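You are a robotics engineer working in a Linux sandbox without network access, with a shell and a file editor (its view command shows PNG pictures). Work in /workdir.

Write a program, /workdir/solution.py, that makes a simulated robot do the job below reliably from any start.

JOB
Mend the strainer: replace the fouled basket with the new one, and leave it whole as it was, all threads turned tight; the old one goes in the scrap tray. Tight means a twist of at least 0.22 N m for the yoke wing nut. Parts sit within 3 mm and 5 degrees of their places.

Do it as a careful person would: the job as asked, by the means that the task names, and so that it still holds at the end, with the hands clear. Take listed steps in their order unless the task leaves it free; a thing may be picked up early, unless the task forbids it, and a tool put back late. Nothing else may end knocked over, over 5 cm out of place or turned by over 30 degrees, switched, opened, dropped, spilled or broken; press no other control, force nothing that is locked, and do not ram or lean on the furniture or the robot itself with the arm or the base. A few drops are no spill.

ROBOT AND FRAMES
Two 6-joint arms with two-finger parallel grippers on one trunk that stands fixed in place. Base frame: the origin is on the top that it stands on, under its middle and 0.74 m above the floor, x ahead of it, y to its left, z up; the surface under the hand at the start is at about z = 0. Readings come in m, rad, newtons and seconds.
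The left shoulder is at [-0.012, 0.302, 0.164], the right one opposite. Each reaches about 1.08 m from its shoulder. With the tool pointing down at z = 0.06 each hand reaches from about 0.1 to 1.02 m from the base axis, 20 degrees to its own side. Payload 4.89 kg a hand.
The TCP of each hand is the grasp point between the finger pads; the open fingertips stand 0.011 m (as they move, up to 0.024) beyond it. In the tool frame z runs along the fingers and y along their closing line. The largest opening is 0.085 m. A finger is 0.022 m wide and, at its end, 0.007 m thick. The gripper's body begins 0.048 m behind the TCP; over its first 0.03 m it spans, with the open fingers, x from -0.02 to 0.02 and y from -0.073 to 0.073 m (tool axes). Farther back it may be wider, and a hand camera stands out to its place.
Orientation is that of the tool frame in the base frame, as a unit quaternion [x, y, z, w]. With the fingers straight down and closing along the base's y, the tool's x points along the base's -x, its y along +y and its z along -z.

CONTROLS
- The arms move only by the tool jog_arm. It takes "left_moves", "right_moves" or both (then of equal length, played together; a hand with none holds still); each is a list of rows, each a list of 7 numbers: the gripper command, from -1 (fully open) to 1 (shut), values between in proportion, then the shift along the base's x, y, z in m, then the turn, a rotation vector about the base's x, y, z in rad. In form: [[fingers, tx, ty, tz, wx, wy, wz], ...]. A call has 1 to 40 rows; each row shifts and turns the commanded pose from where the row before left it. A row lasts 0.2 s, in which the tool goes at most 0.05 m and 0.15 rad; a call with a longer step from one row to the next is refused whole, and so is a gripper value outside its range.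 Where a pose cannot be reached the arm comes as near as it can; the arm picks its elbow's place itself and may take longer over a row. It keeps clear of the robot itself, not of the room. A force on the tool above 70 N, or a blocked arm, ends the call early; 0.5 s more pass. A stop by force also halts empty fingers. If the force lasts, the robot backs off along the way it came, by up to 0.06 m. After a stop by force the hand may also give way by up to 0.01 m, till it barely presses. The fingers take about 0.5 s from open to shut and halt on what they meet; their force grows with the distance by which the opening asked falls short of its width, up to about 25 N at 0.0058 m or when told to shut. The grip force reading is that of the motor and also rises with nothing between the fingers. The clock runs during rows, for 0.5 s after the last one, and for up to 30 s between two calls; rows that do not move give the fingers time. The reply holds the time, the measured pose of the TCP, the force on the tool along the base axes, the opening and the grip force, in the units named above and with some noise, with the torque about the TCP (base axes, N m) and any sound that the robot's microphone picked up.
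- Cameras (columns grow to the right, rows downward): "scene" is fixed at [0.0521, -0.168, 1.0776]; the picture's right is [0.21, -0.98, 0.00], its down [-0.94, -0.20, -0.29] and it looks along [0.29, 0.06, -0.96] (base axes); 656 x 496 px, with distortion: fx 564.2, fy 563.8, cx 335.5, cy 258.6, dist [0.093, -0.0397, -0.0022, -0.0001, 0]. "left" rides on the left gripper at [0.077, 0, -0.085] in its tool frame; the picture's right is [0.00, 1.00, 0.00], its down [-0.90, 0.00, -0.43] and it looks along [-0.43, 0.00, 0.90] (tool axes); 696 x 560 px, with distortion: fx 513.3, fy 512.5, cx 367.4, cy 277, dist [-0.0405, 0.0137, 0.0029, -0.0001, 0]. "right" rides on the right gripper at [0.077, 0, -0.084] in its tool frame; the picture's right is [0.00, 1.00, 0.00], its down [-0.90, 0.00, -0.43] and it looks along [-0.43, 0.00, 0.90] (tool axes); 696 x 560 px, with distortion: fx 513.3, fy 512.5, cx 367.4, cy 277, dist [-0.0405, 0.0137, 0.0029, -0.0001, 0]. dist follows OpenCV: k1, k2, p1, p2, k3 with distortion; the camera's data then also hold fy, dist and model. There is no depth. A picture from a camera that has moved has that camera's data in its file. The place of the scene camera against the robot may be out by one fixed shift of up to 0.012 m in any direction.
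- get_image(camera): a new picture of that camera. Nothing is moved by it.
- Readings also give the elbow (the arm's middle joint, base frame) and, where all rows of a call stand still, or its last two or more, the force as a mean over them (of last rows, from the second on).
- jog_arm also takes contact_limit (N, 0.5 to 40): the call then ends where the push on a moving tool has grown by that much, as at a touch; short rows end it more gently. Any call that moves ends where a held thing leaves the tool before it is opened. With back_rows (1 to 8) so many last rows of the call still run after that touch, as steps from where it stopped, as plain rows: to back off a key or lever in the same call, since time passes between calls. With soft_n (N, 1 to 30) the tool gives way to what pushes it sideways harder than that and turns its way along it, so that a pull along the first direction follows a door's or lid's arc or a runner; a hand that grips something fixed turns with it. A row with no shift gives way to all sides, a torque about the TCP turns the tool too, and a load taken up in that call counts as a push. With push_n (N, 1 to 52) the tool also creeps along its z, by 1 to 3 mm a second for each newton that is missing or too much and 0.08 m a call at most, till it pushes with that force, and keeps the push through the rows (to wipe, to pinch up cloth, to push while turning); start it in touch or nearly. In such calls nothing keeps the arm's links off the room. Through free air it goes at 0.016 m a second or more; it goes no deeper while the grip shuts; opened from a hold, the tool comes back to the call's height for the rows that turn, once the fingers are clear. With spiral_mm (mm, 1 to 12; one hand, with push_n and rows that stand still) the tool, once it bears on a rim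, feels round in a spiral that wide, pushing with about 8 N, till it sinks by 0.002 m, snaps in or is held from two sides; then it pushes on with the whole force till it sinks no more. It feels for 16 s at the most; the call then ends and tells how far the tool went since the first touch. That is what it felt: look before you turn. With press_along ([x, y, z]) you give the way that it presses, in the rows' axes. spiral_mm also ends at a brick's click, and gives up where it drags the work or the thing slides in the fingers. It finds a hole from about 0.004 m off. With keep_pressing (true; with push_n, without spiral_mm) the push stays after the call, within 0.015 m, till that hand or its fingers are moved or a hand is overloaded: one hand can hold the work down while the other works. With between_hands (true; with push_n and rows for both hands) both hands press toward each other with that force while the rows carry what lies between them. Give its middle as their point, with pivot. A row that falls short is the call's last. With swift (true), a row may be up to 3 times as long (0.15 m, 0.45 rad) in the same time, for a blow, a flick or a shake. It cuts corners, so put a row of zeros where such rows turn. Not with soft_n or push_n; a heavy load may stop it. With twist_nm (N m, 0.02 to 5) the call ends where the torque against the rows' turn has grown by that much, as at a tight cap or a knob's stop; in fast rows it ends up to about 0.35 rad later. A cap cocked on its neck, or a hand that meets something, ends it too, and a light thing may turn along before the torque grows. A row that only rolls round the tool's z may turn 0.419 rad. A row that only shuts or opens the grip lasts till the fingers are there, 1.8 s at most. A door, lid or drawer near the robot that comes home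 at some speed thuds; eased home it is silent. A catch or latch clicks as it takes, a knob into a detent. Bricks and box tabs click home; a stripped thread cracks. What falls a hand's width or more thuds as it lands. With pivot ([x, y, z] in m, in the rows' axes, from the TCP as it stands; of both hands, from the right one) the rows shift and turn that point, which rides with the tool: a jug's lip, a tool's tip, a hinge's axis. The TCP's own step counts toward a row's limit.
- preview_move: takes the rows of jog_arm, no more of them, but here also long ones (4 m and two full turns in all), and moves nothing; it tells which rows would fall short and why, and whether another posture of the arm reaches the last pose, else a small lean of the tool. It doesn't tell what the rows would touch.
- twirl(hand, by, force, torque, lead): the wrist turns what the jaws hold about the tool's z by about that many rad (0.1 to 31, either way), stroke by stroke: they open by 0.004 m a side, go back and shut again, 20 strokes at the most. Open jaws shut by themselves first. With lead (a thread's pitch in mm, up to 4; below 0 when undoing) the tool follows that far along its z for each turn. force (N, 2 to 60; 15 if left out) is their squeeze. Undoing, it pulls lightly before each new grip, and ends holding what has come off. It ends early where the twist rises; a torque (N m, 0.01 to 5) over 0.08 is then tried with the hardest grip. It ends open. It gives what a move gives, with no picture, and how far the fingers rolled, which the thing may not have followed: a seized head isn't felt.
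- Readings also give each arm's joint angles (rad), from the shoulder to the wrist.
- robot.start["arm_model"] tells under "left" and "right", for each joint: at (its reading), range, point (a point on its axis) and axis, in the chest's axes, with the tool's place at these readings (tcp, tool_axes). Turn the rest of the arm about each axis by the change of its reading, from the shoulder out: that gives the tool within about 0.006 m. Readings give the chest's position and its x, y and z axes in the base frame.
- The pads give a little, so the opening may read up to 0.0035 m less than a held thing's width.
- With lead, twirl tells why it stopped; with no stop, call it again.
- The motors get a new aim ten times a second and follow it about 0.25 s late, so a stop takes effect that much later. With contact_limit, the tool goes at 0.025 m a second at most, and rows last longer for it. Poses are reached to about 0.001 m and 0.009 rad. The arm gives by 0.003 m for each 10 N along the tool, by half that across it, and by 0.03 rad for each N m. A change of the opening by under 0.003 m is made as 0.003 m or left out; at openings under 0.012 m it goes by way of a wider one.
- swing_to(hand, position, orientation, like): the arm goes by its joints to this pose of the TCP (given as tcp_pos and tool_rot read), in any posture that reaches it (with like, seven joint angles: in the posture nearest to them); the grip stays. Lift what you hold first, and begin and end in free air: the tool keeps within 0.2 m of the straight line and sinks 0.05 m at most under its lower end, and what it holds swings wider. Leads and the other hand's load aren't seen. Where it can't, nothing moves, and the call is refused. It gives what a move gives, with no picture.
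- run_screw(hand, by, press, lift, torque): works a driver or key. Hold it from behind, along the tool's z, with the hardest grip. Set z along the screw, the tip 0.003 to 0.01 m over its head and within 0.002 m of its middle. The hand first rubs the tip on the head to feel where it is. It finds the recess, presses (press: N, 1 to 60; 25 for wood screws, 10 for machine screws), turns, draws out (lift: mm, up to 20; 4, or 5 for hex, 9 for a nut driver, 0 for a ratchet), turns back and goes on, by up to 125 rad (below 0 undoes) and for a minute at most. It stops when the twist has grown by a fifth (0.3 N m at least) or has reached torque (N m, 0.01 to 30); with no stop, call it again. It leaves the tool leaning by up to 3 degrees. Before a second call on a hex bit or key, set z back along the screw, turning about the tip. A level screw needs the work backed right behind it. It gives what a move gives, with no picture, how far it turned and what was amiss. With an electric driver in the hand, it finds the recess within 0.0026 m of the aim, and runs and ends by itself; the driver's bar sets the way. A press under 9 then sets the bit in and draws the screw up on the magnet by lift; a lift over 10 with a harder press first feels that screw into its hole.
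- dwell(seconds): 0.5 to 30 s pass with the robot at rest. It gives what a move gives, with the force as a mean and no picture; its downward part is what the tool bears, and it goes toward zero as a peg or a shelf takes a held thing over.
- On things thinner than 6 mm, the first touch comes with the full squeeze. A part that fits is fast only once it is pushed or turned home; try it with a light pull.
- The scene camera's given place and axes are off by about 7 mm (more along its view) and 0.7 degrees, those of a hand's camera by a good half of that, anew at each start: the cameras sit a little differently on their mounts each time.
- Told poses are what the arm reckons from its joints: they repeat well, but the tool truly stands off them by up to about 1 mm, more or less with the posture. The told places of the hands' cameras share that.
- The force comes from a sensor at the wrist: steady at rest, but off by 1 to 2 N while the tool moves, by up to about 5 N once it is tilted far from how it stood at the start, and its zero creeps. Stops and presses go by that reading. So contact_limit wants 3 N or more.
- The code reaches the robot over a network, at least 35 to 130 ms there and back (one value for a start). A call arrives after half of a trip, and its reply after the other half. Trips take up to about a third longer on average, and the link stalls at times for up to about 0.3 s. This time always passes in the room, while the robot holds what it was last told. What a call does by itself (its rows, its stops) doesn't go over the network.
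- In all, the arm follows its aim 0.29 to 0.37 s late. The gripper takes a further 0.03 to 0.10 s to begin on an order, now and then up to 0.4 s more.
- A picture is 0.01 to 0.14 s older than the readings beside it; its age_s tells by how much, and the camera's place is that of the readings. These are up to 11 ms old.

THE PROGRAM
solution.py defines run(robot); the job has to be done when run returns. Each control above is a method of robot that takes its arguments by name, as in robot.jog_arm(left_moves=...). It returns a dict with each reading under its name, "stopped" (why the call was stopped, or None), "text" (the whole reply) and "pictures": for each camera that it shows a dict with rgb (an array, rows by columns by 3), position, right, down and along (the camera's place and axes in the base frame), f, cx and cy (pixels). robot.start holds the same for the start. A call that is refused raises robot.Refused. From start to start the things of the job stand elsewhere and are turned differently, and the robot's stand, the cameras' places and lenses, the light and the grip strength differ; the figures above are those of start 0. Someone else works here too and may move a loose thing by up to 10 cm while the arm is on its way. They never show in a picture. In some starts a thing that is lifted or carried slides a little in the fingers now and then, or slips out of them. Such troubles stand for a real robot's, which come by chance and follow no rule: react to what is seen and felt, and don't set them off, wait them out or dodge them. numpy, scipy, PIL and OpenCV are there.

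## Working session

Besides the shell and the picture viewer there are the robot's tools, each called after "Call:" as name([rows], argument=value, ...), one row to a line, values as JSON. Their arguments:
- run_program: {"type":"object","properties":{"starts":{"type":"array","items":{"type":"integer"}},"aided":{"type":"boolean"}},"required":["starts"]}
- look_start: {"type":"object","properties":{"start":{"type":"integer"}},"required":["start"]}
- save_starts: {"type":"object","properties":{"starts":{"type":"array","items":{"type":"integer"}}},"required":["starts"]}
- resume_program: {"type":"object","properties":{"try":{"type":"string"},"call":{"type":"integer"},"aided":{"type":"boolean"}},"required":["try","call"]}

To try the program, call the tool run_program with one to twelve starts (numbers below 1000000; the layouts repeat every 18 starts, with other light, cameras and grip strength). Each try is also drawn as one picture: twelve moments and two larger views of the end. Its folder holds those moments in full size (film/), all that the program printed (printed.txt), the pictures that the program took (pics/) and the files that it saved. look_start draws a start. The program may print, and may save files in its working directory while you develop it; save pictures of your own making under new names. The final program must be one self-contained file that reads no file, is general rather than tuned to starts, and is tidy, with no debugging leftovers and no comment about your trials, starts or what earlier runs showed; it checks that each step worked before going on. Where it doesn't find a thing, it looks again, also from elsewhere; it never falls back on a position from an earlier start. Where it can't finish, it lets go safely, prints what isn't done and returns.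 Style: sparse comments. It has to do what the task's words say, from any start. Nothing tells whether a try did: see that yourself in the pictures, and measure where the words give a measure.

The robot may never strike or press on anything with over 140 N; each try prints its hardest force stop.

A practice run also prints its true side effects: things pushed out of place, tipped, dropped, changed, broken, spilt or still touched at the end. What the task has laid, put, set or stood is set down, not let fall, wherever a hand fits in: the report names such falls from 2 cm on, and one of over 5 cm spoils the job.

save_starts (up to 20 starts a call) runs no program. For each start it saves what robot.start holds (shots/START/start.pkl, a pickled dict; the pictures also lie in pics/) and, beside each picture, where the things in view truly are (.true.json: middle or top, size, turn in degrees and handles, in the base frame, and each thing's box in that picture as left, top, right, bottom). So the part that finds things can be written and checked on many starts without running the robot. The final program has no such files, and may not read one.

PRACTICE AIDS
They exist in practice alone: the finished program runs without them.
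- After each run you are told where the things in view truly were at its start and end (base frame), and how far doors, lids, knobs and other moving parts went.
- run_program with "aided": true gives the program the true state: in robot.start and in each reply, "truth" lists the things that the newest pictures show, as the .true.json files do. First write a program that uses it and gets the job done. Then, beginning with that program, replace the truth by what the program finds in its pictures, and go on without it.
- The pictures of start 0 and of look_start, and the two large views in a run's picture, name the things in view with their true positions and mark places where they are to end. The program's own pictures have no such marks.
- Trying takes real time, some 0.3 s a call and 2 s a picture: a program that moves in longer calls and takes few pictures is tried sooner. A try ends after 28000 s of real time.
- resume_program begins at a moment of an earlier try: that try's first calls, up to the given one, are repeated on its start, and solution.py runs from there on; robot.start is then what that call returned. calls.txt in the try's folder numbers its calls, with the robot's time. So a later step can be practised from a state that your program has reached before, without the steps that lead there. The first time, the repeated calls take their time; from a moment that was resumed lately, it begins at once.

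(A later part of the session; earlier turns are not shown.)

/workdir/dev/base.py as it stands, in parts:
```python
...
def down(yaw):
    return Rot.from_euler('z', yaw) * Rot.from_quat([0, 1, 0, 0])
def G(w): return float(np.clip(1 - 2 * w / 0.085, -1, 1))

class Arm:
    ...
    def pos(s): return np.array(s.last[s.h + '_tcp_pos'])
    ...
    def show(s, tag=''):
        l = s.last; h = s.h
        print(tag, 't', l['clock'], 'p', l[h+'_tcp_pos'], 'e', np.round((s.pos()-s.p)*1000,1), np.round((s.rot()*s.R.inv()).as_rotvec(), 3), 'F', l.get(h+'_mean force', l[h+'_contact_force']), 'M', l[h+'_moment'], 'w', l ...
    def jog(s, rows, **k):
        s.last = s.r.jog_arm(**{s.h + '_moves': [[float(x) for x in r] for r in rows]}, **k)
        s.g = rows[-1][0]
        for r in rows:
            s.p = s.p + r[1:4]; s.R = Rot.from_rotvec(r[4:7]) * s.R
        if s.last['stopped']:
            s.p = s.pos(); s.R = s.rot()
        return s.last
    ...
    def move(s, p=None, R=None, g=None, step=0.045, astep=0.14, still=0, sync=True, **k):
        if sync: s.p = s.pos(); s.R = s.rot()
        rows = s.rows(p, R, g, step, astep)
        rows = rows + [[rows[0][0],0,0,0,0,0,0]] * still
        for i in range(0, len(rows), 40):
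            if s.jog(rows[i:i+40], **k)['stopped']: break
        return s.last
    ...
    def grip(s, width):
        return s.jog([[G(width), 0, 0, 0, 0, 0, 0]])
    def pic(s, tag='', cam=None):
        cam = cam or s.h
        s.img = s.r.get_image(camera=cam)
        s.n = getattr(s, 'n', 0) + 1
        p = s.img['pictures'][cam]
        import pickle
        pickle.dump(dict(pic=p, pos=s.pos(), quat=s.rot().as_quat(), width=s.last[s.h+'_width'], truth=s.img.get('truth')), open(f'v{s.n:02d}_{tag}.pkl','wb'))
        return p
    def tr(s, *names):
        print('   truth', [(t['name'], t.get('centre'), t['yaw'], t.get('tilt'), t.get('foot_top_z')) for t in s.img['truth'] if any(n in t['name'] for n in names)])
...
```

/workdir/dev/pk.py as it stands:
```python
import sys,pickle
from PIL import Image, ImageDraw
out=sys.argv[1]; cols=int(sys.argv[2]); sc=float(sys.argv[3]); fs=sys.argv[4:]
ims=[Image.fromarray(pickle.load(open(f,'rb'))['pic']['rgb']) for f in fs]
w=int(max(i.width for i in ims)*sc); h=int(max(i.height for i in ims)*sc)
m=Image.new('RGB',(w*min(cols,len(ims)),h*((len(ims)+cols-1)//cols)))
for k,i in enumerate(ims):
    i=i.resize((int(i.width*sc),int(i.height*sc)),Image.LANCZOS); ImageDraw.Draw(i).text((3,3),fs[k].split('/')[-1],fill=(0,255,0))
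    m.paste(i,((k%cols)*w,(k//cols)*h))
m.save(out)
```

Call:
resume_program(try="007_start0", call=178, aided=true)

```text
start 0: the program ran to its end; ended at 426 s after 84 calls; force stops 0; side effects: sea nut1 is still touched; picture: runs/008_start0/film.png
truly, at the start (base frame, m): strainer pot middle [0.425, -0.201, 0.094], turned -85.0 degrees; new basket middle [0.276, -0.208, 0.061], turned -121.0 degrees; strainer lid middle [0.425, -0.201, 0.139], turned -85.0 degrees; clamp yoke middle [0.425, -0.201, 0.165], turned -85.0 degrees; yoke wing nut middle [0.42, -0.144, 0.183], turned -85.0 degrees; yoke wing nut middle [0.43, -0.259, 0.183], turned -85.0 degrees; scrap tray top [0.217, 0.17, 0.004], turned -116.0 degrees; leaflet middle [0.648, -0.175, 0.133], turned -89.0 degrees
truly, at the end (base frame, m): strainer pot middle [0.425, -0.201, 0.094], turned -85.0 degrees; new basket middle [0.425, -0.201, 0.085], turned -85.0 degrees; strainer lid middle [0.426, -0.201, 0.139], turned -85.0 degrees; clamp yoke middle [0.426, -0.204, 0.194], turned -85.0 degrees; yoke wing nut middle [0.42, -0.48, 0.012], turned -97.0 degrees; yoke wing nut middle [0.431, -0.259, 0.212], turned 2.0 degrees; fouled basket middle [0.217, 0.169, 0.065], turned -85.0 degrees; leaflet middle [0.648, -0.175, 0.133], turned -89.0 degrees
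3, 0.2527] e [-0.8 -0.6  0. ] [-0.    -0.     0.004] F [-0.6, 0.5, -3.1] M [-0.38, -0.06, 0.1] w 0.0851 j6 -2.78 
   truth [('strainer lid', [0.426, -0.201, 0.16], -85.0, 0, [0.139, 0.18])]
lid t 377.6 p [0.4257, -0.2014, 0.1652] e [0. 0. 0.] [0. 0. 0.] F [-0.3, 0.3, -2.6] M [-0.02, -0.04, 0.0] w 0.0481 j6 -1.435 ['stopped in row 13 (right hand): the force on the tool changed by as much as was asked; the commanded pose now ']
play lid (1, 0) [ 0.4271 -0.2015  0.1665] [ 0.4236 -0.2013  0.1668] [-10.83, 0.26, -0.61] [4.78, -0.72, -3.97]
play lid (0, 1) [ 0.4258 -0.1995  0.1672] [ 0.4256 -0.2037  0.1676] [-3.25, -6.91, 0.03] [-1.97, 6.54, -0.18]
lid t 387.5 p [0.4263, -0.2014, 0.1653] e [0. 0. 0.] [0. 0. 0.] F [-0.3, -0.1, -3.5] M [0.02, -0.04, 0.01] w 0.0481 j6 -1.435 ['stopped in row 3 (right hand): the force on the tool changed by as much as was asked; the commanded pose now l']
   truth [('strainer lid', [0.426, -0.201, 0.139], -85.0, 0, [0.119, 0.159])]
 t 399.6 p [0.4252, -0.2014, 0.2179] e [-0.2  0.  -0.1] [0. 0. 0.] F [-0.3, -0.3, -2.8] M [0.07, -0.04, 0.01] w 0.0218 j6 -1.44 
   truth [('clamp yoke', [0.425, -0.204, 0.197], -85.0, 1, [0.191, 0.203]), ('yoke wing nut', [0.42, -0.48, 0.012], -97.0, 0, [0.0, 0.023]), ('yoke wing nut', [0.419, -0.399, 0.012], -88.0, 0, [0.0, 0.023])]
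yoke t 401.0 p [0.4264, -0.2014, 0.2153] e [0. 0. 0.] [0. 0. 0.] F [0.1, -0.2, -2.5] M [0.03, 0.01, 0.01] w 0.0218 j6 -1.44 ['stopped in row 3 (right hand): the force on the tool changed by as much as was asked; the commanded pose now l']
play yoke (1, 0) [ 0.4299 -0.2015  0.2156] [ 0.4222 -0.201   0.2156] [-0.51, 0.03, -2.91] [0.24, 0.06, -3.16]
play yoke (0, 1) [ 0.4259 -0.1974  0.2148] [ 0.4261 -0.205   0.2154] [-0.18, -0.49, -3.09] [-0.1, 0.09, -2.05]
yoke t 409.9 p [0.4262, -0.2012, 0.2154] e [0. 0. 0.] [0. 0. 0.] F [0.1, -0.2, -2.8] M [0.07, 0.01, -0.01] w 0.0218 j6 -1.44 ['stopped in row 3 (right hand): the force on the tool changed by as much as was asked; the commanded pose now l']
   truth [('clamp yoke', [0.426, -0.204, 0.194], -85.0, 0, [0.188, 0.2]), ('yoke wing nut', [0.42, -0.48, 0.012], -97.0, 0, [0.0, 0.023]), ('yoke wing nut', [0.419, -0.399, 0.012], -88.0, 0, [0.0, 0.023])]
nut over t 424.7 p [0.4317, -0.2587, 0.2278] e [1.  0.5 6.8] [-0.003 -0.006  0.003] F [-0.2, -0.1, 14.7] M [0.03, -0.03, 0.02] w 0.0414 j6 -1.499 
   truth [('yoke wing nut', [0.42, -0.48, 0.012], -97.0, 0, [0.0, 0.023]), ('yoke wing nut', [0.431, -0.259, 0.212], 2.0, 1, [0.2, 0.224])]
```

```bash
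cd /workdir; R=$(ls -d runs/* | tail -1); cat $R/printed.txt | cut -c1-200 | head -22;  python3 dev/pk.py pics/a.png 5 0.5 $R/v*; tail -3 $R/calls.txt
```

```text
old grip t 316.3 p [0.4253, -0.2009, 0.1507] e [-0.1  0.5  0.7] [-0.001 -0.001 -0.004] F [-0.47, 0.05, 0.09] M [-0.01, -0.08, 0.0] w 0.0081 j6 -1.442 
up t 317.7 p [0.4254, -0.2021, 0.1599] e [-0.  -0.7 -0.1] [ 0.    -0.     0.001] F [-0.39, -0.19, -1.79] M [0.08, -0.08, -0.01] w 0.0081 j6 -1.445 
play basket (1, 0) [ 0.4285 -0.202   0.1592] [ 0.4223 -0.2019  0.1598] [-4.36, 0.64, -0.9] [0.33, -0.24, -1.55]
play basket (0, 1) [ 0.4257 -0.1979  0.1594] [ 0.4254 -0.2044  0.1599] [-0.32, -0.84, -1.22] [-0.01, 4.02, -1.92]
up t 328.4 p [0.425, -0.2013, 0.3294] e [-0.5  0.1 -0.6] [0. 0. 0.] F [-0.62, -0.31, -1.55] M [0.05, -0.02, -0.02] w 0.0081 j6 -1.443 
   truth [('new basket', [0.276, -0.208, 0.061], -121.0, 0, [0.0, 0.121]), ('fouled basket', [0.424, -0.202, 0.263], -85.0, 0, [0.203, 0.324])]
touch t 335.0 p [0.2179, 0.1698, 0.1305] e [0. 0. 0.] [0. 0. 0.] F [-0.5, -0.1, -0.1] M [0.02, -0.06, 0.01] w 0.0081 j6 -0.574 ['stopped in row 8 (right hand): the force on the tool changed by as much
   truth [('new basket', [0.276, -0.208, 0.061], -121.0, 0, [0.0, 0.121]), ('fouled basket', [0.217, 0.169, 0.065], -85.0, 0, [0.004, 0.125])]
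new grip t 342.6 p [0.2769, -0.2087, 0.1265] e [ 0.9 -0.7  0.5] [-0.006 -0.001  0.002] F [-0.12, -0.28, 0.03] M [0.05, -0.07, 0.0] w 0.0081 j6 -0.716 
 t 344.8 p [0.2754, -0.2082, 0.3294] e [-0.6 -0.2 -0.6] [0.002 0.001 0.   ] F [-0.8, -0.23, -0.94] M [0.0, 0.0, -0.02] w 0.0081 j6 -0.714 
   truth [('new basket', [0.275, -0.208, 0.264], -121.0, 0, [0.203, 0.324])]
   truth [('new basket', [0.425, -0.202, 0.2], -85.0, 0, [0.139, 0.26])]
in t 350.2 p [0.4253, -0.201, 0.2349] e [-0.1  0.4 -0.1] [0. 0. 0.] F [-0.3, 0.0, -1.0] M [0.01, -0.04, -0.01] w 0.0081 j6 -1.435 
in t 351.7 p [0.425, -0.2009, 0.1594] e [-0.5  0.5 -0.6] [0. 0. 0.] F [-0.1, -0.4, -0.9] M [0.07, -0.01, 0.01] w 0.0081 j6 -1.435 
in t 353.9 p [0.4255, -0.2019, 0.1505] e [0. 0. 0.] [0. 0. 0.] F [-0.2, 0.0, 0.0] M [0.01, -0.03, 0.0] w 0.0081 j6 -1.436 ['stopped in row 8 (right hand): the force on the tool changed by as much as w
   truth [('new basket', [0.425, -0.201, 0.085], -85.0, 0, [0.024, 0.145])]
 t 367.3 p [0.2992, 0.1123, 0.2527] e [-0.8 -0.6  0. ] [-0.    -0.     0.004] F [-0.6, 0.5, -3.1] M [-0.38, -0.06, 0.1] w 0.0851 j6 -2.78 
   truth [('strainer lid', [0.426, -0.201, 0.16], -85.0, 0, [0.139, 0.18])]
lid t 377.6 p [0.4257, -0.2014, 0.1652] e [0. 0. 0.] [0. 0. 0.] F [-0.3, 0.3, -2.6] M [-0.02, -0.04, 0.0] w 0.0481 j6 -1.435 ['stopped in row 13 (right hand): the force on the tool changed by as much 
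play lid (1, 0) [ 0.4271 -0.2015  0.1665] [ 0.4236 -0.2013  0.1668] [-10.83, 0.26, -0.61] [4.78, -0.72, -3.97]
play lid (0, 1) [ 0.4258 -0.1995  0.1672] [ 0.4256 -0.2037  0.1676] [-3.25, -6.91, 0.03] [-1.97, 6.54, -0.18]
lid t 387.5 p [0.4263, -0.2014, 0.1653] e [0. 0. 0.] [0. 0. 0.] F [-0.3, -0.1, -3.5] M [0.02, -0.04, 0.01] w 0.0481 j6 -1.435 ['stopped in row 3 (right hand): the force on the tool changed by as much 
260 424.7 s jog_arm
261 424.8 s get_image
262 425.9 s jog_arm
```

View /workdir/pics/a.png

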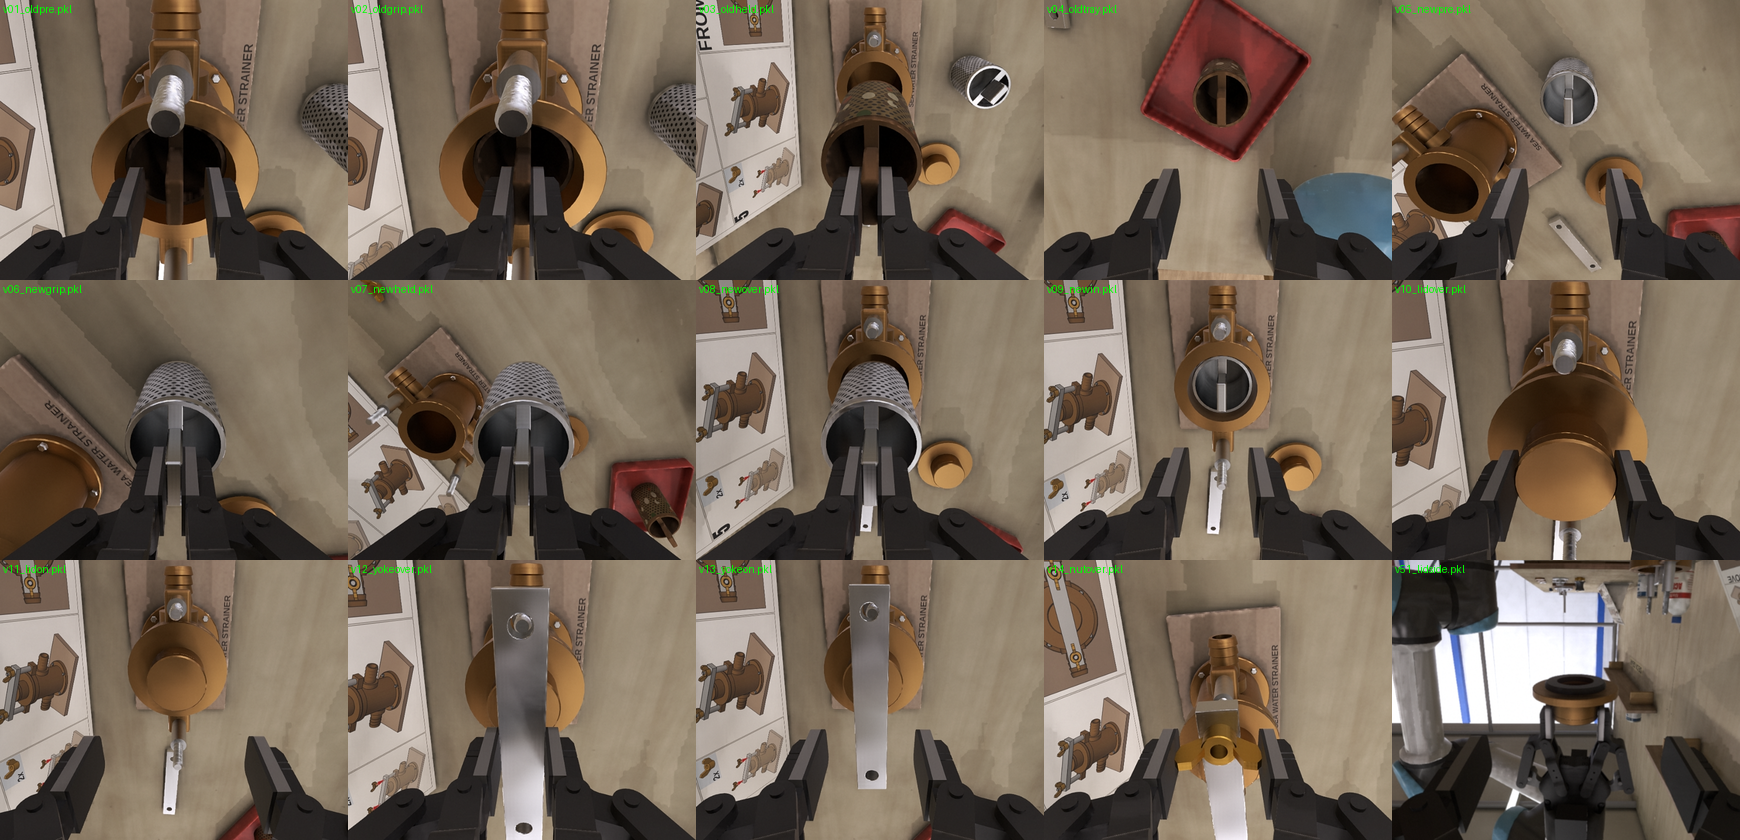

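```bash
cd /workdir; grep -n -E " (39[5-9]|40[01])\." runs/008_start0/calls.txt; cat dev/base.py > solution.py; cat >> solution.py <<'EOF'

def play(a, tag, axes=((1,0),(0,1)), amp=0.003):
    for ax in axes:
        d = np.array([*ax, 0.0]) * amp; out = []
        for s in (1, -2):
            a.jog([[a.g, *(d*s/2), 0,0,0]]*2 + [[a.g,0,0,0,0,0,0]]*2); out.append((a.pos(), a.last['right_mean force']))
        a.jog([[a.g, *d, 0,0,0]])
        print('play', tag, ax, out[0][0], out[1][0], out[0][1], out[1][1])

def run(robot):
    a = Arm(robot, 'right', 1.0)
    y = np.radians(5)
    u = np.array([-np.sin(y), np.cos(y)])
    n1 = np.array([0.4307, -0.2592]); n2 = np.array([0.4202,-0.1436]); c = (n1 + n2) / 2
    Y = down(y + np.pi/2)
    c2 = c + 0.0026*u
    a.move([*c2, 0.218], Y); a.show(); a.pic('yokeover'); a.tr('yoke')
    a.move([*c2, 0.2], step=0.002, contact_limit=4); a.show('yoke')
    play(a, 'yoke')
    a.move([*c2, 0.175], step=0.003, contact_limit=4); a.show('yoke')
    a.grip(0.045); a.move([*c, 0.26]); a.pic('yokeon'); a.tr('yoke')
    k = [0.4196, -0.3997]
    a.move([*k, 0.26], down(0), g=G(0.055)); a.move([*k, 0.029]); a.pic('nutpre'); a.grip(0); a.show(); a.pic('nutgrip'); a.move([*k, 0.24]); 
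    a.move([*n1, 0.24], down(np.pi/2)); a.move([*n1, 0.221]); a.show('nut over'); a.pic('nutover'); a.tr('nut')
    a.move([*n1, 0.2], step=0.002, contact_limit=4); a.show('nut'); a.pic('nuton'); a.tr('nut')
    if a.pos()[2] > 0.213:
        a.jog([[1,0,0,0,0,0,0]]*3, push_n=6, spiral_mm=3); a.show('spiral'); print(a.last['text'][-300:]); a.pic('nuton'); a.tr('nut')
    o = G(0.054); z = a.pos()[2]
    for k in range(16):
        a.jog([[1,0,0,-0.0008 if k < 2 else 0,0,0,0]]+[[1,0,0,0,0,0,0]]*2 + [[1,0,0,-0.000625/8,0,0,-np.pi/8]]*8, twist_nm=0.15); a.show('turn')
        if a.last['stopped']: break
        if k < 3:
            a.jog([[1,0,0,0.003,0,0,0]]+[[1,0,0,0,0,0,0]]*3); a.show('pull'); a.jog([[1,0,0,-0.003,0,0,0]]); a.pic('s'); a.tr('nut')
        a.jog([[o,0,0,0,0,0,0]]*3 + [[o,0,0,0,0,0,np.pi/8]]*8)
        e = np.array([*n1, z - 0.000625*(k+1)]) - a.pos()
        a.jog([[o,*e,0,0,0]])
    a.pic('tight'); a.tr('nut')
    for i in range(14):
        a.jog([[1,0,0,0,0,0,-0.03]]); a.show('ramp')
    a.pic('tight'); a.tr('nut', 'pot')
EOF
```

```text
239:239 395.0 s jog_arm
240:240 396.7 s jog_arm
241:241 398.6 s jog_arm
242:242 399.6 s jog_arm
243:243 399.7 s get_image
244:244 401.0 s jog_arm
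```

Call:
resume_program(try="008_start0", call=242, aided=true)

```text
start 0: the program ran to its end; ended at 542 s after 86 calls; force stops 0; side effects: sea nut1 is still touched; picture: runs/009_start0/film.png
truly, at the start (base frame, m): strainer pot middle [0.425, -0.201, 0.094], turned -85.0 degrees; new basket middle [0.276, -0.208, 0.061], turned -121.0 degrees; strainer lid middle [0.425, -0.201, 0.139], turned -85.0 degrees; clamp yoke middle [0.425, -0.201, 0.165], turned -85.0 degrees; yoke wing nut middle [0.42, -0.144, 0.183], turned -85.0 degrees; yoke wing nut middle [0.43, -0.259, 0.183], turned -85.0 degrees; scrap tray top [0.217, 0.17, 0.004], turned -116.0 degrees; leaflet middle [0.648, -0.175, 0.133], turned -89.0 degrees
truly, at the end (base frame, m): strainer pot middle [0.425, -0.202, 0.094], turned -85.0 degrees; strainer lid middle [0.426, -0.202, 0.139], turned -85.0 degrees; clamp yoke middle [0.426, -0.202, 0.165], turned -85.0 degrees; yoke wing nut middle [0.42, -0.48, 0.012], turned -97.0 degrees; yoke wing nut middle [0.43, -0.259, 0.183], turned -16.0 degrees; fouled basket middle [0.217, 0.169, 0.065], turned -85.0 degrees; leaflet middle [0.648, -0.175, 0.133], turned -89.0 degrees
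04, -0.2592, 0.2009] e [0. 0. 0.] [0. 0. 0.] F [1.0, 0.8, 0.0] M [-0.05, 0.06, -0.14] w 0.0422 j6 -1.173 ['stopped in row 6 (right hand): the torque grew by the amount asked; the commanded pose is now the measured one']
   truth [('yoke wing nut', [0.42, -0.48, 0.012], -97.0, 0, [0.0, 0.023]), ('yoke wing nut', [0.43, -0.259, 0.183], -9.0, 0, [0.171, 0.194])]
ramp t 530.0 p [0.4304, -0.2592, 0.2009] e [0. 0. 0.] [-0.     0.     0.013] F [0.2, -0.1, 0.1] M [-0.02, 0.01, 0.12] w 0.0422 j6 -1.154 
ramp t 530.9 p [0.4304, -0.2592, 0.2009] e [0. 0. 0.] [-0.     0.     0.011] F [0.0, -0.8, -0.2] M [0.07, -0.01, 0.14] w 0.0422 j6 -1.122 
ramp t 531.8 p [0.4304, -0.2592, 0.2009] e [0. 0. 0.] [-0.     0.     0.018] F [0.0, -0.3, 0.1] M [-0.02, 0.03, 0.16] w 0.0422 j6 -1.098 
ramp t 532.7 p [0.4304, -0.2592, 0.2009] e [0. 0. 0.] [-0.     0.     0.016] F [0.3, -0.1, -0.5] M [-0.01, 0.01, 0.18] w 0.0422 j6 -1.066 
ramp t 533.6 p [0.4304, -0.2591, 0.2009] e [0.  0.1 0. ] [-0.     0.     0.016] F [0.4, 0.2, -0.3] M [-0.02, 0.02, 0.16] w 0.0414 j6 -1.035 
ramp t 534.5 p [0.4305, -0.2591, 0.2009] e [0.1 0.1 0. ] [-0.002 -0.001  0.013] F [0.5, -0.5, -0.2] M [0.09, 0.02, 0.15] w 0.0414 j6 -1.004 
ramp t 535.4 p [0.4305, -0.259, 0.2009] e [0.1 0.2 0. ] [-0.    0.    0.01] F [-0.1, 0.2, 0.2] M [-0.04, 0.0, 0.12] w 0.0414 j6 -0.97 
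ramp t 536.3 p [0.4305, -0.259, 0.2009] e [0.1 0.2 0. ] [0.    0.001 0.015] F [-0.6, 0.1, 0.6] M [-0.03, -0.04, 0.1] w 0.0411 j6 -0.944 
ramp t 537.2 p [0.4306, -0.259, 0.2009] e [0.2 0.2 0. ] [0.    0.001 0.008] F [0.4, -0.4, 0.0] M [0.06, 0.02, 0.06] w 0.0407 j6 -0.909 
ramp t 538.1 p [0.4306, -0.259, 0.2009] e [0.2 0.2 0. ] [0.    0.001 0.01 ] F [-0.4, -0.2, 0.4] M [0.0, -0.03, 0.04] w 0.0407 j6 -0.88 
ramp t 539.0 p [0.4306, -0.259, 0.2009] e [0.2 0.2 0. ] [0.    0.001 0.009] F [0.2, 0.1, 0.1] M [-0.04, 0.03, 0.01] w 0.0403 j6 -0.848 
ramp t 539.9 p [0.4306, -0.259, 0.2009] e [0.2 0.2 0. ] [0.    0.001 0.007] F [-0.5, -0.2, 0.4] M [0.0, 0.01, -0.03] w 0.04 j6 -0.817 
ramp t 541.4 p [0.4309, -0.2589, 0.201] e [0.5 0.3 0.1] [0.    0.001 0.009] F [-0.2, 0.5, 0.2] M [-0.08, -0.03, -0.05] w 0.0396 j6 -0.789 
ramp t 542.3 p [0.4309, -0.2589, 0.2011] e [0.5 0.3 0.2] [0.    0.001 0.005] F [0.4, 0.6, -0.1] M [-0.08, 0.05, -0.08] w 0.0392 j6 -0.756 
   truth [('strainer pot', [0.425, -0.202, 0.094], -85.0, 0, [0.0, 0.188]), ('yoke wing nut', [0.42, -0.48, 0.012], -97.0, 0, [0.0, 0.023]), ('yoke wing nut', [0.43, -0.259, 0.183], -16.0, 0, [0.171, 0.194])]
```

```bash
cd /workdir; R=$(ls -d runs/* | tail -1); cat $R/printed.txt | cut -c1-230 | head -48
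```

```text
 t 400.6 p [0.4258, -0.198, 0.2172] e [ 0.6  0.8 -0.8] [ 0.    -0.003  0.002] F [0.3, -0.6, -2.9] M [0.09, 0.04, 0.01] w 0.0218 j6 -1.433 
   truth [('clamp yoke', [0.426, -0.2, 0.196], -85.0, 1, [0.19, 0.202]), ('yoke wing nut', [0.42, -0.48, 0.012], -97.0, 0, [0.0, 0.023]), ('yoke wing nut', [0.419, -0.399, 0.012], -88.0, 0, [0.0, 0.023])]
yoke t 403.1 p [0.4246, -0.1992, 0.2011] e [-0.6 -0.4  1.1] [0. 0. 0.] F [0.3, -0.2, -2.9] M [0.05, 0.05, 0.0] w 0.0218 j6 -1.435 
play yoke (1, 0) [ 0.4262 -0.1992  0.2001] [ 0.424  -0.1992  0.2003] [-6.65, 0.37, -2.44] [7.35, 1.34, -4.52]
play yoke (0, 1) [ 0.4246 -0.1978  0.2006] [ 0.4247 -0.1999  0.2007] [0.25, -3.43, -3.05] [1.21, 7.09, -3.4]
yoke t 412.9 p [0.4254, -0.1989, 0.1863] e [0. 0. 0.] [0. 0. 0.] F [-0.1, -0.3, -2.5] M [0.04, -0.01, 0.01] w 0.0218 j6 -1.435 ['stopped in row 7 (right hand): the force on the tool changed by as much as was asked; the commanded p
   truth [('clamp yoke', [0.425, -0.201, 0.165], -85.0, 0, [0.159, 0.171]), ('yoke wing nut', [0.42, -0.48, 0.012], -97.0, 0, [0.0, 0.023]), ('yoke wing nut', [0.419, -0.399, 0.012], -88.0, 0, [0.0, 0.023])]
 t 422.0 p [0.4193, -0.3997, 0.0292] e [-0.3  0.   0.2] [-0.002  0.     0.002] F [-0.2, -0.25, 0.17] M [0.05, -0.04, 0.01] w 0.0422 j6 -0.323 
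nut over t 427.8 p [0.4303, -0.2598, 0.2211] e [-0.4 -0.6  0.1] [-0.007 -0.001 -0.001] F [0.1, -0.4, -0.1] M [0.06, 0.01, 0.01] w 0.0422 j6 -1.501 
   truth [('yoke wing nut', [0.42, -0.48, 0.012], -97.0, 0, [0.0, 0.023]), ('yoke wing nut', [0.43, -0.259, 0.204], 3.0, 0, [0.192, 0.215])]
nut t 430.4 p [0.4302, -0.2594, 0.2079] e [0. 0. 0.] [0. 0. 0.] F [0.4, -0.6, 0.2] M [0.1, 0.04, 0.0] w 0.0422 j6 -1.501 ['stopped in row 10 (right hand): the force on the tool changed by as much as was asked; the commanded pose n
   truth [('yoke wing nut', [0.42, -0.48, 0.012], -97.0, 0, [0.0, 0.023]), ('yoke wing nut', [0.43, -0.259, 0.19], 3.0, 0, [0.179, 0.202])]
turn t 433.4 p [0.4302, -0.2588, 0.2073] e [0.  0.6 0.8] [-0.003 -0.003 -0.001] F [0.4, -0.1, 3.0] M [0.01, 0.03, 0.05] w 0.0422 j6 1.644 
pull t 434.9 p [0.4302, -0.2588, 0.2073] e [ 0.   0.6 -2.2] [-0.001 -0.001  0.001] F [1.27, -0.32, -5.16] M [0.05, 0.01, -0.03] w 0.0422 j6 1.641 
   truth [('yoke wing nut', [0.42, -0.48, 0.012], -97.0, 0, [0.0, 0.023]), ('yoke wing nut', [0.43, -0.259, 0.189], -177.0, 0, [0.178, 0.201])]
turn t 443.3 p [0.4304, -0.2592, 0.2065] e [-0.3 -0.2  0.2] [-0.006 -0.     0.007] F [-4.6, -0.9, 2.9] M [0.06, 0.01, 0.03] w 0.0422 j6 1.637 
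pull t 444.8 p [0.4304, -0.2592, 0.2065] e [-0.3 -0.2 -2.8] [-0.006 -0.     0.006] F [-2.66, -0.51, -4.58] M [0.08, -0.05, 0.02] w 0.0422 j6 1.637 
   truth [('yoke wing nut', [0.42, -0.48, 0.012], -97.0, 0, [0.0, 0.023]), ('yoke wing nut', [0.43, -0.259, 0.189], 3.0, 0, [0.177, 0.2])]
turn t 453.4 p [0.4304, -0.2588, 0.2065] e [0.4 0.9 0.2] [ 0.001 -0.001 -0.004] F [-0.4, 3.8, 2.3] M [0.01, -0.14, 0.03] w 0.0422 j6 1.644 
pull t 454.9 p [0.4304, -0.2588, 0.2065] e [ 0.4  0.9 -2.8] [ 0.     0.    -0.004] F [0.87, 3.68, -4.95] M [0.03, -0.19, 0.03] w 0.0422 j6 1.644 
   truth [('yoke wing nut', [0.42, -0.48, 0.012], -97.0, 0, [0.0, 0.023]), ('yoke wing nut', [0.43, -0.259, 0.188], -177.0, 0, [0.177, 0.2])]
turn t 463.4 p [0.4304, -0.259, 0.206] e [ 0.2  0.4 -0.4] [-0.006 -0.     0.004] F [0.6, 0.0, 0.3] M [0.04, 0.02, 0.04] w 0.0422 j6 1.641 
turn t 470.6 p [0.4305, -0.2592, 0.2053] e [-0.  -0.1 -0.1] [-0.004 -0.001 -0.004] F [-3.0, -0.9, 4.2] M [0.02, 0.05, -0.02] w 0.0422 j6 1.646 
turn t 478.1 p [0.4305, -0.2592, 0.2041] e [ 0.4  0.2 -0.7] [-0.008 -0.     0.   ] F [-0.4, 0.0, 3.0] M [0.06, 0.03, 0.04] w 0.0422 j6 1.644 
turn t 485.2 p [0.4304, -0.2594, 0.204] e [-0.2  0.1 -0.9] [-0.003 -0.    -0.001] F [-3.9, -1.3, 0.2] M [0.01, 0.03, 0.04] w 0.0422 j6 1.642 
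turn t 492.8 p [0.4302, -0.2589, 0.2031] e [-0.   0.9 -0.8] [-0.001 -0.001 -0.   ] F [-1.0, 3.2, 2.7] M [0.05, 0.05, 0.03] w 0.0422 j6 1.639 
turn t 500.3 p [0.4305, -0.2596, 0.2027] e [-0.1 -0.4 -1.2] [-0.007 -0.001 -0.001] F [-3.7, -5.0, 0.5] M [0.04, -0.01, 0.03] w 0.0422 j6 1.644 
turn t 508.1 p [0.4302, -0.2587, 0.2018] e [-0.   1.3 -1.2] [-0.003  0.    -0.003] F [-0.2, 4.2, 2.4] M [-0.04, 0.04, 0.02] w 0.0422 j6 1.646 
turn t 515.6 p [0.4305, -0.259, 0.2018] e [ 0.2  0.5 -1.1] [-0.003  0.003 -0.004] F [0.6, 0.2, 2.9] M [0.0, 0.11, 0.03] w 0.0414 j6 1.644 
turn t 522.7 p [0.4304, -0.2594, 0.2007] e [-0.2  0.2 -1.4] [-0.006 -0.     0.001] F [-5.0, -1.4, 2.2] M [0.07, -0.01, 0.07] w 0.0414 j6 1.639 
turn t 529.0 p [0.4304, -0.2592, 0.2009] e [0. 0. 0.] [0. 0. 0.] F [1.0, 0.8, 0.0] M [-0.05, 0.06, -0.14] w 0.0422 j6 -1.173 ['stopped in row 6 (right hand): the torque grew by the amount asked; the commanded pose is now the measu
   truth [('yoke wing nut', [0.42, -0.48, 0.012], -97.0, 0, [0.0, 0.023]), ('yoke wing nut', [0.43, -0.259, 0.183], -9.0, 0, [0.171, 0.194])]
ramp t 530.0 p [0.4304, -0.2592, 0.2009] e [0. 0. 0.] [-0.     0.     0.013] F [0.2, -0.1, 0.1] M [-0.02, 0.01, 0.12] w 0.0422 j6 -1.154 
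ramp t 530.9 p [0.4304, -0.2592, 0.2009] e [0. 0. 0.] [-0.     0.     0.011] F [0.0, -0.8, -0.2] M [0.07, -0.01, 0.14] w 0.0422 j6 -1.122 
ramp t 531.8 p [0.4304, -0.2592, 0.2009] e [0. 0. 0.] [-0.     0.     0.018] F [0.0, -0.3, 0.1] M [-0.02, 0.03, 0.16] w 0.0422 j6 -1.098 
ramp t 532.7 p [0.4304, -0.2592, 0.2009] e [0. 0. 0.] [-0.     0.     0.016] F [0.3, -0.1, -0.5] M [-0.01, 0.01, 0.18] w 0.0422 j6 -1.066 
ramp t 533.6 p [0.4304, -0.2591, 0.2009] e [0.  0.1 0. ] [-0.     0.     0.016] F [0.4, 0.2, -0.3] M [-0.02, 0.02, 0.16] w 0.0414 j6 -1.035 
ramp t 534.5 p [0.4305, -0.2591, 0.2009] e [0.1 0.1 0. ] [-0.002 -0.001  0.013] F [0.5, -0.5, -0.2] M [0.09, 0.02, 0.15] w 0.0414 j6 -1.004 
ramp t 535.4 p [0.4305, -0.259, 0.2009] e [0.1 0.2 0. ] [-0.    0.    0.01] F [-0.1, 0.2, 0.2] M [-0.04, 0.0, 0.12] w 0.0414 j6 -0.97 
ramp t 536.3 p [0.4305, -0.259, 0.2009] e [0.1 0.2 0. ] [0.    0.001 0.015] F [-0.6, 0.1, 0.6] M [-0.03, -0.04, 0.1] w 0.0411 j6 -0.944 
ramp t 537.2 p [0.4306, -0.259, 0.2009] e [0.2 0.2 0. ] [0.    0.001 0.008] F [0.4, -0.4, 0.0] M [0.06, 0.02, 0.06] w 0.0407 j6 -0.909 
ramp t 538.1 p [0.4306, -0.259, 0.2009] e [0.2 0.2 0. ] [0.    0.001 0.01 ] F [-0.4, -0.2, 0.4] M [0.0, -0.03, 0.04] w 0.0407 j6 -0.88 
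ramp t 539.0 p [0.4306, -0.259, 0.2009] e [0.2 0.2 0. ] [0.    0.001 0.009] F [0.2, 0.1, 0.1] M [-0.04, 0.03, 0.01] w 0.0403 j6 -0.848 
ramp t 539.9 p [0.4306, -0.259, 0.2009] e [0.2 0.2 0. ] [0.    0.001 0.007] F [-0.5, -0.2, 0.4] M [0.0, 0.01, -0.03] w 0.04 j6 -0.817 
ramp t 541.4 p [0.4309, -0.2589, 0.201] e [0.5 0.3 0.1] [0.    0.001 0.009] F [-0.2, 0.5, 0.2] M [-0.08, -0.03, -0.05] w 0.0396 j6 -0.789 
ramp t 542.3 p [0.4309, -0.2589, 0.2011] e [0.5 0.3 0.2] [0.    0.001 0.005] F [0.4, 0.6, -0.1] M [-0.08, 0.05, -0.08] w 0.0392 j6 -0.756 
   truth [('strainer pot', [0.425, -0.202, 0.094], -85.0, 0, [0.0, 0.188]), ('yoke wing nut', [0.42, -0.48, 0.012], -97.0, 0, [0.0, 0.023]), ('yoke wing nut', [0.43, -0.259, 0.183], -16.0, 0, [0.171, 0.194])]
```

```bash
cd /workdir; grep -E " (52[2-9]|53[01])\." runs/009_start0/calls.txt; cat dev/base.py > solution.py; cat >> solution.py <<'EOF'

def run(robot):
    a = Arm(robot, 'right', 1.0)
    n1 = np.array([0.4304, -0.2592])
    o = G(0.054)
    a.jog([[o,0,0,0,0,0,0]]*3); a.pic('a'); a.tr('nut')
    yaw = np.radians([t for t in a.img['truth'] if 'nut' in t['name'] and t['centre'][2] > 0.1][0]['yaw'])
    a.move([*n1, 0.1978], down(yaw)); a.show('pre')
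    a.grip(0); a.show('hub'); a.pic('hub')
    for i in range(40):
        a.jog([[1,0,0,0,0,0,-0.04]]); a.show('ramp')
        if i % 4 == 3: a.pic('r'); a.tr('nut', 'pot')
        if 'crack' in a.last['text'] or a.last['right_moment'][2] > 1.2: break
    a.pic('tight'); a.tr('nut', 'pot')
    a.jog([[o,0,0,0,0,0,0]]*3); a.pic('a'); a.tr('nut', 'pot')
EOF
```

```text
309 522.7 s jog_arm
310 526.2 s jog_arm
311 527.1 s jog_arm
312 529.0 s jog_arm
313 529.1 s get_image
314 530.0 s jog_arm
315 530.9 s jog_arm
316 531.8 s jog_arm
```

Call:
resume_program(try="009_start0", call=312, aided=true)

```text
start 0: the program ran to its end; ended at 571 s after 54 calls; force stops 0; side effects: none; picture: runs/010_start0/film.png
truly, at the start (base frame, m): strainer pot middle [0.425, -0.201, 0.094], turned -85.0 degrees; new basket middle [0.276, -0.208, 0.061], turned -121.0 degrees; strainer lid middle [0.425, -0.201, 0.139], turned -85.0 degrees; clamp yoke middle [0.425, -0.201, 0.165], turned -85.0 degrees; yoke wing nut middle [0.42, -0.144, 0.183], turned -85.0 degrees; yoke wing nut middle [0.43, -0.259, 0.183], turned -85.0 degrees; scrap tray top [0.217, 0.17, 0.004], turned -116.0 degrees; leaflet middle [0.648, -0.175, 0.133], turned -89.0 degrees
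truly, at the end (base frame, m): strainer pot middle [0.425, -0.202, 0.094], turned -85.0 degrees; strainer lid middle [0.426, -0.202, 0.139], turned -85.0 degrees; clamp yoke middle [0.426, -0.202, 0.165], turned -85.0 degrees; yoke wing nut middle [0.42, -0.48, 0.012], turned -97.0 degrees; yoke wing nut middle [0.43, -0.259, 0.183], turned -54.0 degrees; fouled basket middle [0.217, 0.169, 0.065], turned -85.0 degrees; leaflet middle [0.648, -0.175, 0.133], turned -89.0 degrees
0.027] F [0.9, -0.3, 0.0] M [-0.23, -0.31, 0.71] w 0.0189 j6 1.279 
ramp t 560.6 p [0.4301, -0.2596, 0.1978] e [-0.3 -0.4  0. ] [0.001 0.004 0.027] F [-0.8, -0.4, -0.1] M [-0.32, -0.37, 0.77] w 0.0189 j6 1.319 
   truth [('strainer pot', [0.425, -0.202, 0.094], -85.0, 0, [0.0, 0.188]), ('yoke wing nut', [0.42, -0.48, 0.012], -97.0, 0, [0.0, 0.023]), ('yoke wing nut', [0.43, -0.259, 0.183], -39.0, 0, [0.171, 0.194])]
ramp t 561.5 p [0.43, -0.2596, 0.1978] e [-0.4 -0.4  0. ] [0.001 0.004 0.03 ] F [2.8, -1.1, 0.2] M [-0.04, 0.05, 0.79] w 0.0189 j6 1.356 
ramp t 562.5 p [0.43, -0.2597, 0.1978] e [-0.4 -0.5  0. ] [0.001 0.004 0.033] F [-1.4, -0.8, 2.5] M [0.06, 0.19, 0.93] w 0.0192 j6 1.395 
ramp t 563.3 p [0.43, -0.2597, 0.1978] e [-0.4 -0.5  0. ] [0.001 0.002 0.037] F [2.1, -1.1, -0.4] M [0.04, 0.11, 0.94] w 0.0192 j6 1.429 
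ramp t 564.2 p [0.43, -0.2597, 0.1978] e [-0.4 -0.5  0. ] [0.001 0.002 0.038] F [-0.7, -0.8, 0.4] M [-0.11, -0.04, 1.03] w 0.0196 j6 1.468 
   truth [('strainer pot', [0.425, -0.202, 0.094], -85.0, 0, [0.0, 0.188]), ('yoke wing nut', [0.42, -0.48, 0.012], -97.0, 0, [0.0, 0.023]), ('yoke wing nut', [0.43, -0.259, 0.183], -46.0, 0, [0.171, 0.194])]
ramp t 565.2 p [0.43, -0.2597, 0.1977] e [-0.4 -0.5 -0.1] [0.001 0.001 0.035] F [-0.6, -0.8, 0.8] M [-0.03, 0.03, 1.15] w 0.02 j6 1.511 
ramp t 566.1 p [0.43, -0.2597, 0.1977] e [-0.4 -0.5 -0.1] [0.003 0.003 0.043] F [-0.3, -0.8, 1.2] M [0.1, 0.24, 1.13] w 0.02 j6 1.543 
ramp t 567.0 p [0.43, -0.2597, 0.1977] e [-0.4 -0.5 -0.1] [0.004 0.001 0.04 ] F [1.2, -0.9, 0.2] M [-0.05, 0.04, 1.15] w 0.0204 j6 1.585 
ramp t 567.9 p [0.4299, -0.2596, 0.1976] e [-0.5 -0.4 -0.2] [0.004 0.004 0.043] F [1.2, -0.4, 0.0] M [-0.26, -0.2, 1.16] w 0.0211 j6 1.621 
   truth [('strainer pot', [0.425, -0.202, 0.094], -85.0, 0, [0.0, 0.188]), ('yoke wing nut', [0.42, -0.48, 0.012], -97.0, 0, [0.0, 0.023]), ('yoke wing nut', [0.43, -0.259, 0.183], -52.0, 0, [0.171, 0.194])]
ramp t 569.0 p [0.4299, -0.2596, 0.1976] e [-0.5 -0.4 -0.2] [0.004 0.001 0.046] F [0.8, -1.3, 0.2] M [-0.02, -0.01, 1.21] w 0.0215 j6 1.66 
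   truth [('strainer pot', [0.425, -0.202, 0.094], -85.0, 0, [0.0, 0.188]), ('yoke wing nut', [0.42, -0.48, 0.012], -97.0, 0, [0.0, 0.023]), ('yoke wing nut', [0.43, -0.259, 0.183], -53.0, 0, [0.171, 0.194])]
   truth [('strainer pot', [0.425, -0.202, 0.094], -85.0, 0, [0.0, 0.188]), ('yoke wing nut', [0.42, -0.48, 0.012], -97.0, 0, [0.0, 0.023]), ('yoke wing nut', [0.43, -0.259, 0.183], -54.0, 0, [0.171, 0.194])]
```

```bash
cd /workdir; R=$(ls -d runs/* | tail -1); cat $R/printed.txt | sed -E "s/\('yoke wing nut', \[0.42, -0.48[^)]*\)//; s/ e \[[^]]*\]//" | cut -c1-190 | head -42
```

```text
   truth [, ('yoke wing nut', [0.43, -0.259, 0.183], -9.0, 0, [0.171, 0.194])]
pre t 533.5 p [0.4304, -0.2593, 0.1977] [0.    0.002 0.001] F [0.2, 0.1, 0.3] M [-0.03, 0.03, 0.0] w 0.054 j6 0.227 
hub t 534.8 p [0.4303, -0.2595, 0.1979] [-0.002  0.     0.001] F [-0.26, -0.88, 0.95] M [-0.03, 0.04, -0.01] w 0.0181 j6 0.227 
ramp t 535.9 p [0.4303, -0.2595, 0.1979] [-0.002  0.     0.007] F [0.3, -0.1, 0.2] M [-0.03, 0.04, 0.12] w 0.0181 j6 0.262 
ramp t 536.8 p [0.4304, -0.2595, 0.1979] [-0.002  0.     0.006] F [0.3, 0.4, 0.4] M [-0.08, 0.04, 0.09] w 0.0181 j6 0.302 
ramp t 537.7 p [0.4304, -0.2595, 0.1979] [-0.002  0.     0.002] F [-0.8, 0.0, 0.7] M [-0.01, -0.06, 0.08] w 0.0181 j6 0.346 
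ramp t 538.6 p [0.4304, -0.2595, 0.1979] [-0.002  0.     0.006] F [0.2, 0.4, 0.5] M [-0.08, 0.03, 0.08] w 0.0178 j6 0.382 
   truth [('strainer pot', [0.425, -0.202, 0.094], -85.0, 0, [0.0, 0.188]), , ('yoke wing nut', [0.43, -0.259, 0.183], -10.0, 0, [0.171, 0.194])]
ramp t 539.6 p [0.4304, -0.2596, 0.1979] [-0.002  0.     0.005] F [0.0, -0.1, 0.7] M [-0.02, 0.0, 0.08] w 0.0178 j6 0.424 
ramp t 540.5 p [0.4304, -0.2596, 0.1979] [-0.002  0.     0.009] F [-0.7, 0.2, 1.1] M [-0.04, -0.02, 0.08] w 0.0178 j6 0.461 
ramp t 541.4 p [0.4304, -0.2596, 0.1979] [-0.002  0.     0.004] F [0.4, 0.1, 0.2] M [-0.05, 0.01, 0.09] w 0.0178 j6 0.503 
ramp t 542.3 p [0.4304, -0.2596, 0.1979] [-0.002  0.     0.009] F [-0.4, 0.6, 0.6] M [-0.1, 0.01, 0.12] w 0.0181 j6 0.539 
   truth [('strainer pot', [0.425, -0.202, 0.094], -85.0, 0, [0.0, 0.188]), , ('yoke wing nut', [0.43, -0.259, 0.183], -10.0, 0, [0.171, 0.194])]
ramp t 543.2 p [0.4304, -0.2596, 0.1979] [-0.002  0.001  0.005] F [0.2, 0.3, 0.2] M [-0.05, 0.02, 0.12] w 0.0181 j6 0.583 
ramp t 544.1 p [0.4304, -0.2596, 0.1979] [-0.002  0.001  0.006] F [0.2, -0.3, 0.7] M [-0.03, 0.07, 0.12] w 0.0181 j6 0.623 
ramp t 545.0 p [0.4304, -0.2596, 0.1979] [-0.002  0.001  0.009] F [-0.3, 0.1, 0.3] M [-0.03, 0.0, 0.08] w 0.0181 j6 0.66 
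ramp t 545.9 p [0.4304, -0.2596, 0.1979] [-0.002  0.001  0.004] F [0.2, 0.3, 0.3] M [-0.08, 0.03, 0.1] w 0.0181 j6 0.705 
   truth [('strainer pot', [0.425, -0.202, 0.094], -85.0, 0, [0.0, 0.188]), , ('yoke wing nut', [0.43, -0.259, 0.183], -11.0, 0, [0.171, 0.194])]
ramp t 546.9 p [0.4304, -0.2596, 0.1979] [-0.002  0.001  0.006] F [0.3, -0.1, 0.4] M [-0.04, 0.04, 0.08] w 0.0181 j6 0.74 
ramp t 547.8 p [0.4303, -0.2596, 0.1979] [-0.002  0.001  0.01 ] F [-0.5, 0.2, 0.4] M [-0.07, 0.01, 0.15] w 0.0181 j6 0.778 
ramp t 548.7 p [0.4303, -0.2596, 0.1979] [-0.002  0.001  0.01 ] F [0.3, 0.3, 0.0] M [-0.05, -0.03, 0.21] w 0.0181 j6 0.817 
ramp t 549.6 p [0.4302, -0.2595, 0.1979] [-0.002  0.001  0.011] F [-0.3, 0.4, 0.0] M [-0.03, 0.03, 0.18] w 0.0178 j6 0.857 
   truth [('strainer pot', [0.425, -0.202, 0.094], -85.0, 0, [0.0, 0.188]), , ('yoke wing nut', [0.43, -0.259, 0.183], -16.0, 0, [0.171, 0.194])]
ramp t 550.6 p [0.4302, -0.2595, 0.1979] [-0.002  0.001  0.014] F [0.5, 0.2, -0.1] M [-0.01, 0.09, 0.26] w 0.0178 j6 0.895 
ramp t 551.5 p [0.4302, -0.2595, 0.1979] [-0.002  0.001  0.014] F [-0.1, 0.5, 0.4] M [-0.06, 0.06, 0.29] w 0.0178 j6 0.932 
ramp t 552.4 p [0.4302, -0.2595, 0.1979] [-0.002  0.001  0.015] F [0.9, -0.3, 0.4] M [-0.05, -0.02, 0.34] w 0.0178 j6 0.974 
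ramp t 553.2 p [0.4302, -0.2595, 0.1978] [0.001 0.002 0.019] F [1.7, -0.1, -0.2] M [-0.01, 0.07, 0.3] w 0.0181 j6 1.011 
   truth [('strainer pot', [0.425, -0.202, 0.094], -85.0, 0, [0.0, 0.188]), , ('yoke wing nut', [0.43, -0.259, 0.183], -23.0, 0, [0.171, 0.194])]
ramp t 554.2 p [0.4302, -0.2595, 0.1978] [0.001 0.002 0.014] F [1.9, -0.5, 0.4] M [0.03, 0.15, 0.4] w 0.0181 j6 1.054 
ramp t 555.1 p [0.4302, -0.2595, 0.1978] [0.001 0.002 0.019] F [1.3, -0.5, -0.2] M [-0.03, -0.12, 0.46] w 0.0181 j6 1.089 
ramp t 556.0 p [0.4302, -0.2596, 0.1978] [0.001 0.002 0.018] F [2.8, -0.1, 0.1] M [0.0, 0.14, 0.45] w 0.0185 j6 1.131 
ramp t 556.9 p [0.4302, -0.2596, 0.1978] [0.001 0.002 0.017] F [3.1, -0.4, 0.3] M [-0.04, 0.1, 0.49] w 0.0185 j6 1.169 
   truth [('strainer pot', [0.425, -0.202, 0.094], -85.0, 0, [0.0, 0.188]), , ('yoke wing nut', [0.43, -0.259, 0.183], -31.0, 0, [0.171, 0.194])]
ramp t 557.9 p [0.4302, -0.2596, 0.1978] [0.001 0.002 0.021] F [-0.1, -0.6, 0.7] M [0.1, 0.32, 0.66] w 0.0185 j6 1.206 
ramp t 558.8 p [0.4302, -0.2596, 0.1978] [0.001 0.002 0.028] F [-0.8, 0.4, 1.4] M [-0.29, -0.26, 0.69] w 0.0185 j6 1.239 
ramp t 559.7 p [0.4302, -0.2596, 0.1978] [0.001 0.002 0.027] F [0.9, -0.3, 0.0] M [-0.23, -0.31, 0.71] w 0.0189 j6 1.279 
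ramp t 560.6 p [0.4301, -0.2596, 0.1978] [0.001 0.004 0.027] F [-0.8, -0.4, -0.1] M [-0.32, -0.37, 0.77] w 0.0189 j6 1.319 
   truth [('strainer pot', [0.425, -0.202, 0.094], -85.0, 0, [0.0, 0.188]), , ('yoke wing nut', [0.43, -0.259, 0.183], -39.0, 0, [0.171, 0.194])]
ramp t 561.5 p [0.43, -0.2596, 0.1978] [0.001 0.004 0.03 ] F [2.8, -1.1, 0.2] M [-0.04, 0.05, 0.79] w 0.0189 j6 1.356 
ramp t 562.5 p [0.43, -0.2597, 0.1978] [0.001 0.004 0.033] F [-1.4, -0.8, 2.5] M [0.06, 0.19, 0.93] w 0.0192 j6 1.395 
ramp t 563.3 p [0.43, -0.2597, 0.1978] [0.001 0.002 0.037] F [2.1, -1.1, -0.4] M [0.04, 0.11, 0.94] w 0.0192 j6 1.429 
ramp t 564.2 p [0.43, -0.2597, 0.1978] [0.001 0.002 0.038] F [-0.7, -0.8, 0.4] M [-0.11, -0.04, 1.03] w 0.0196 j6 1.468 
```

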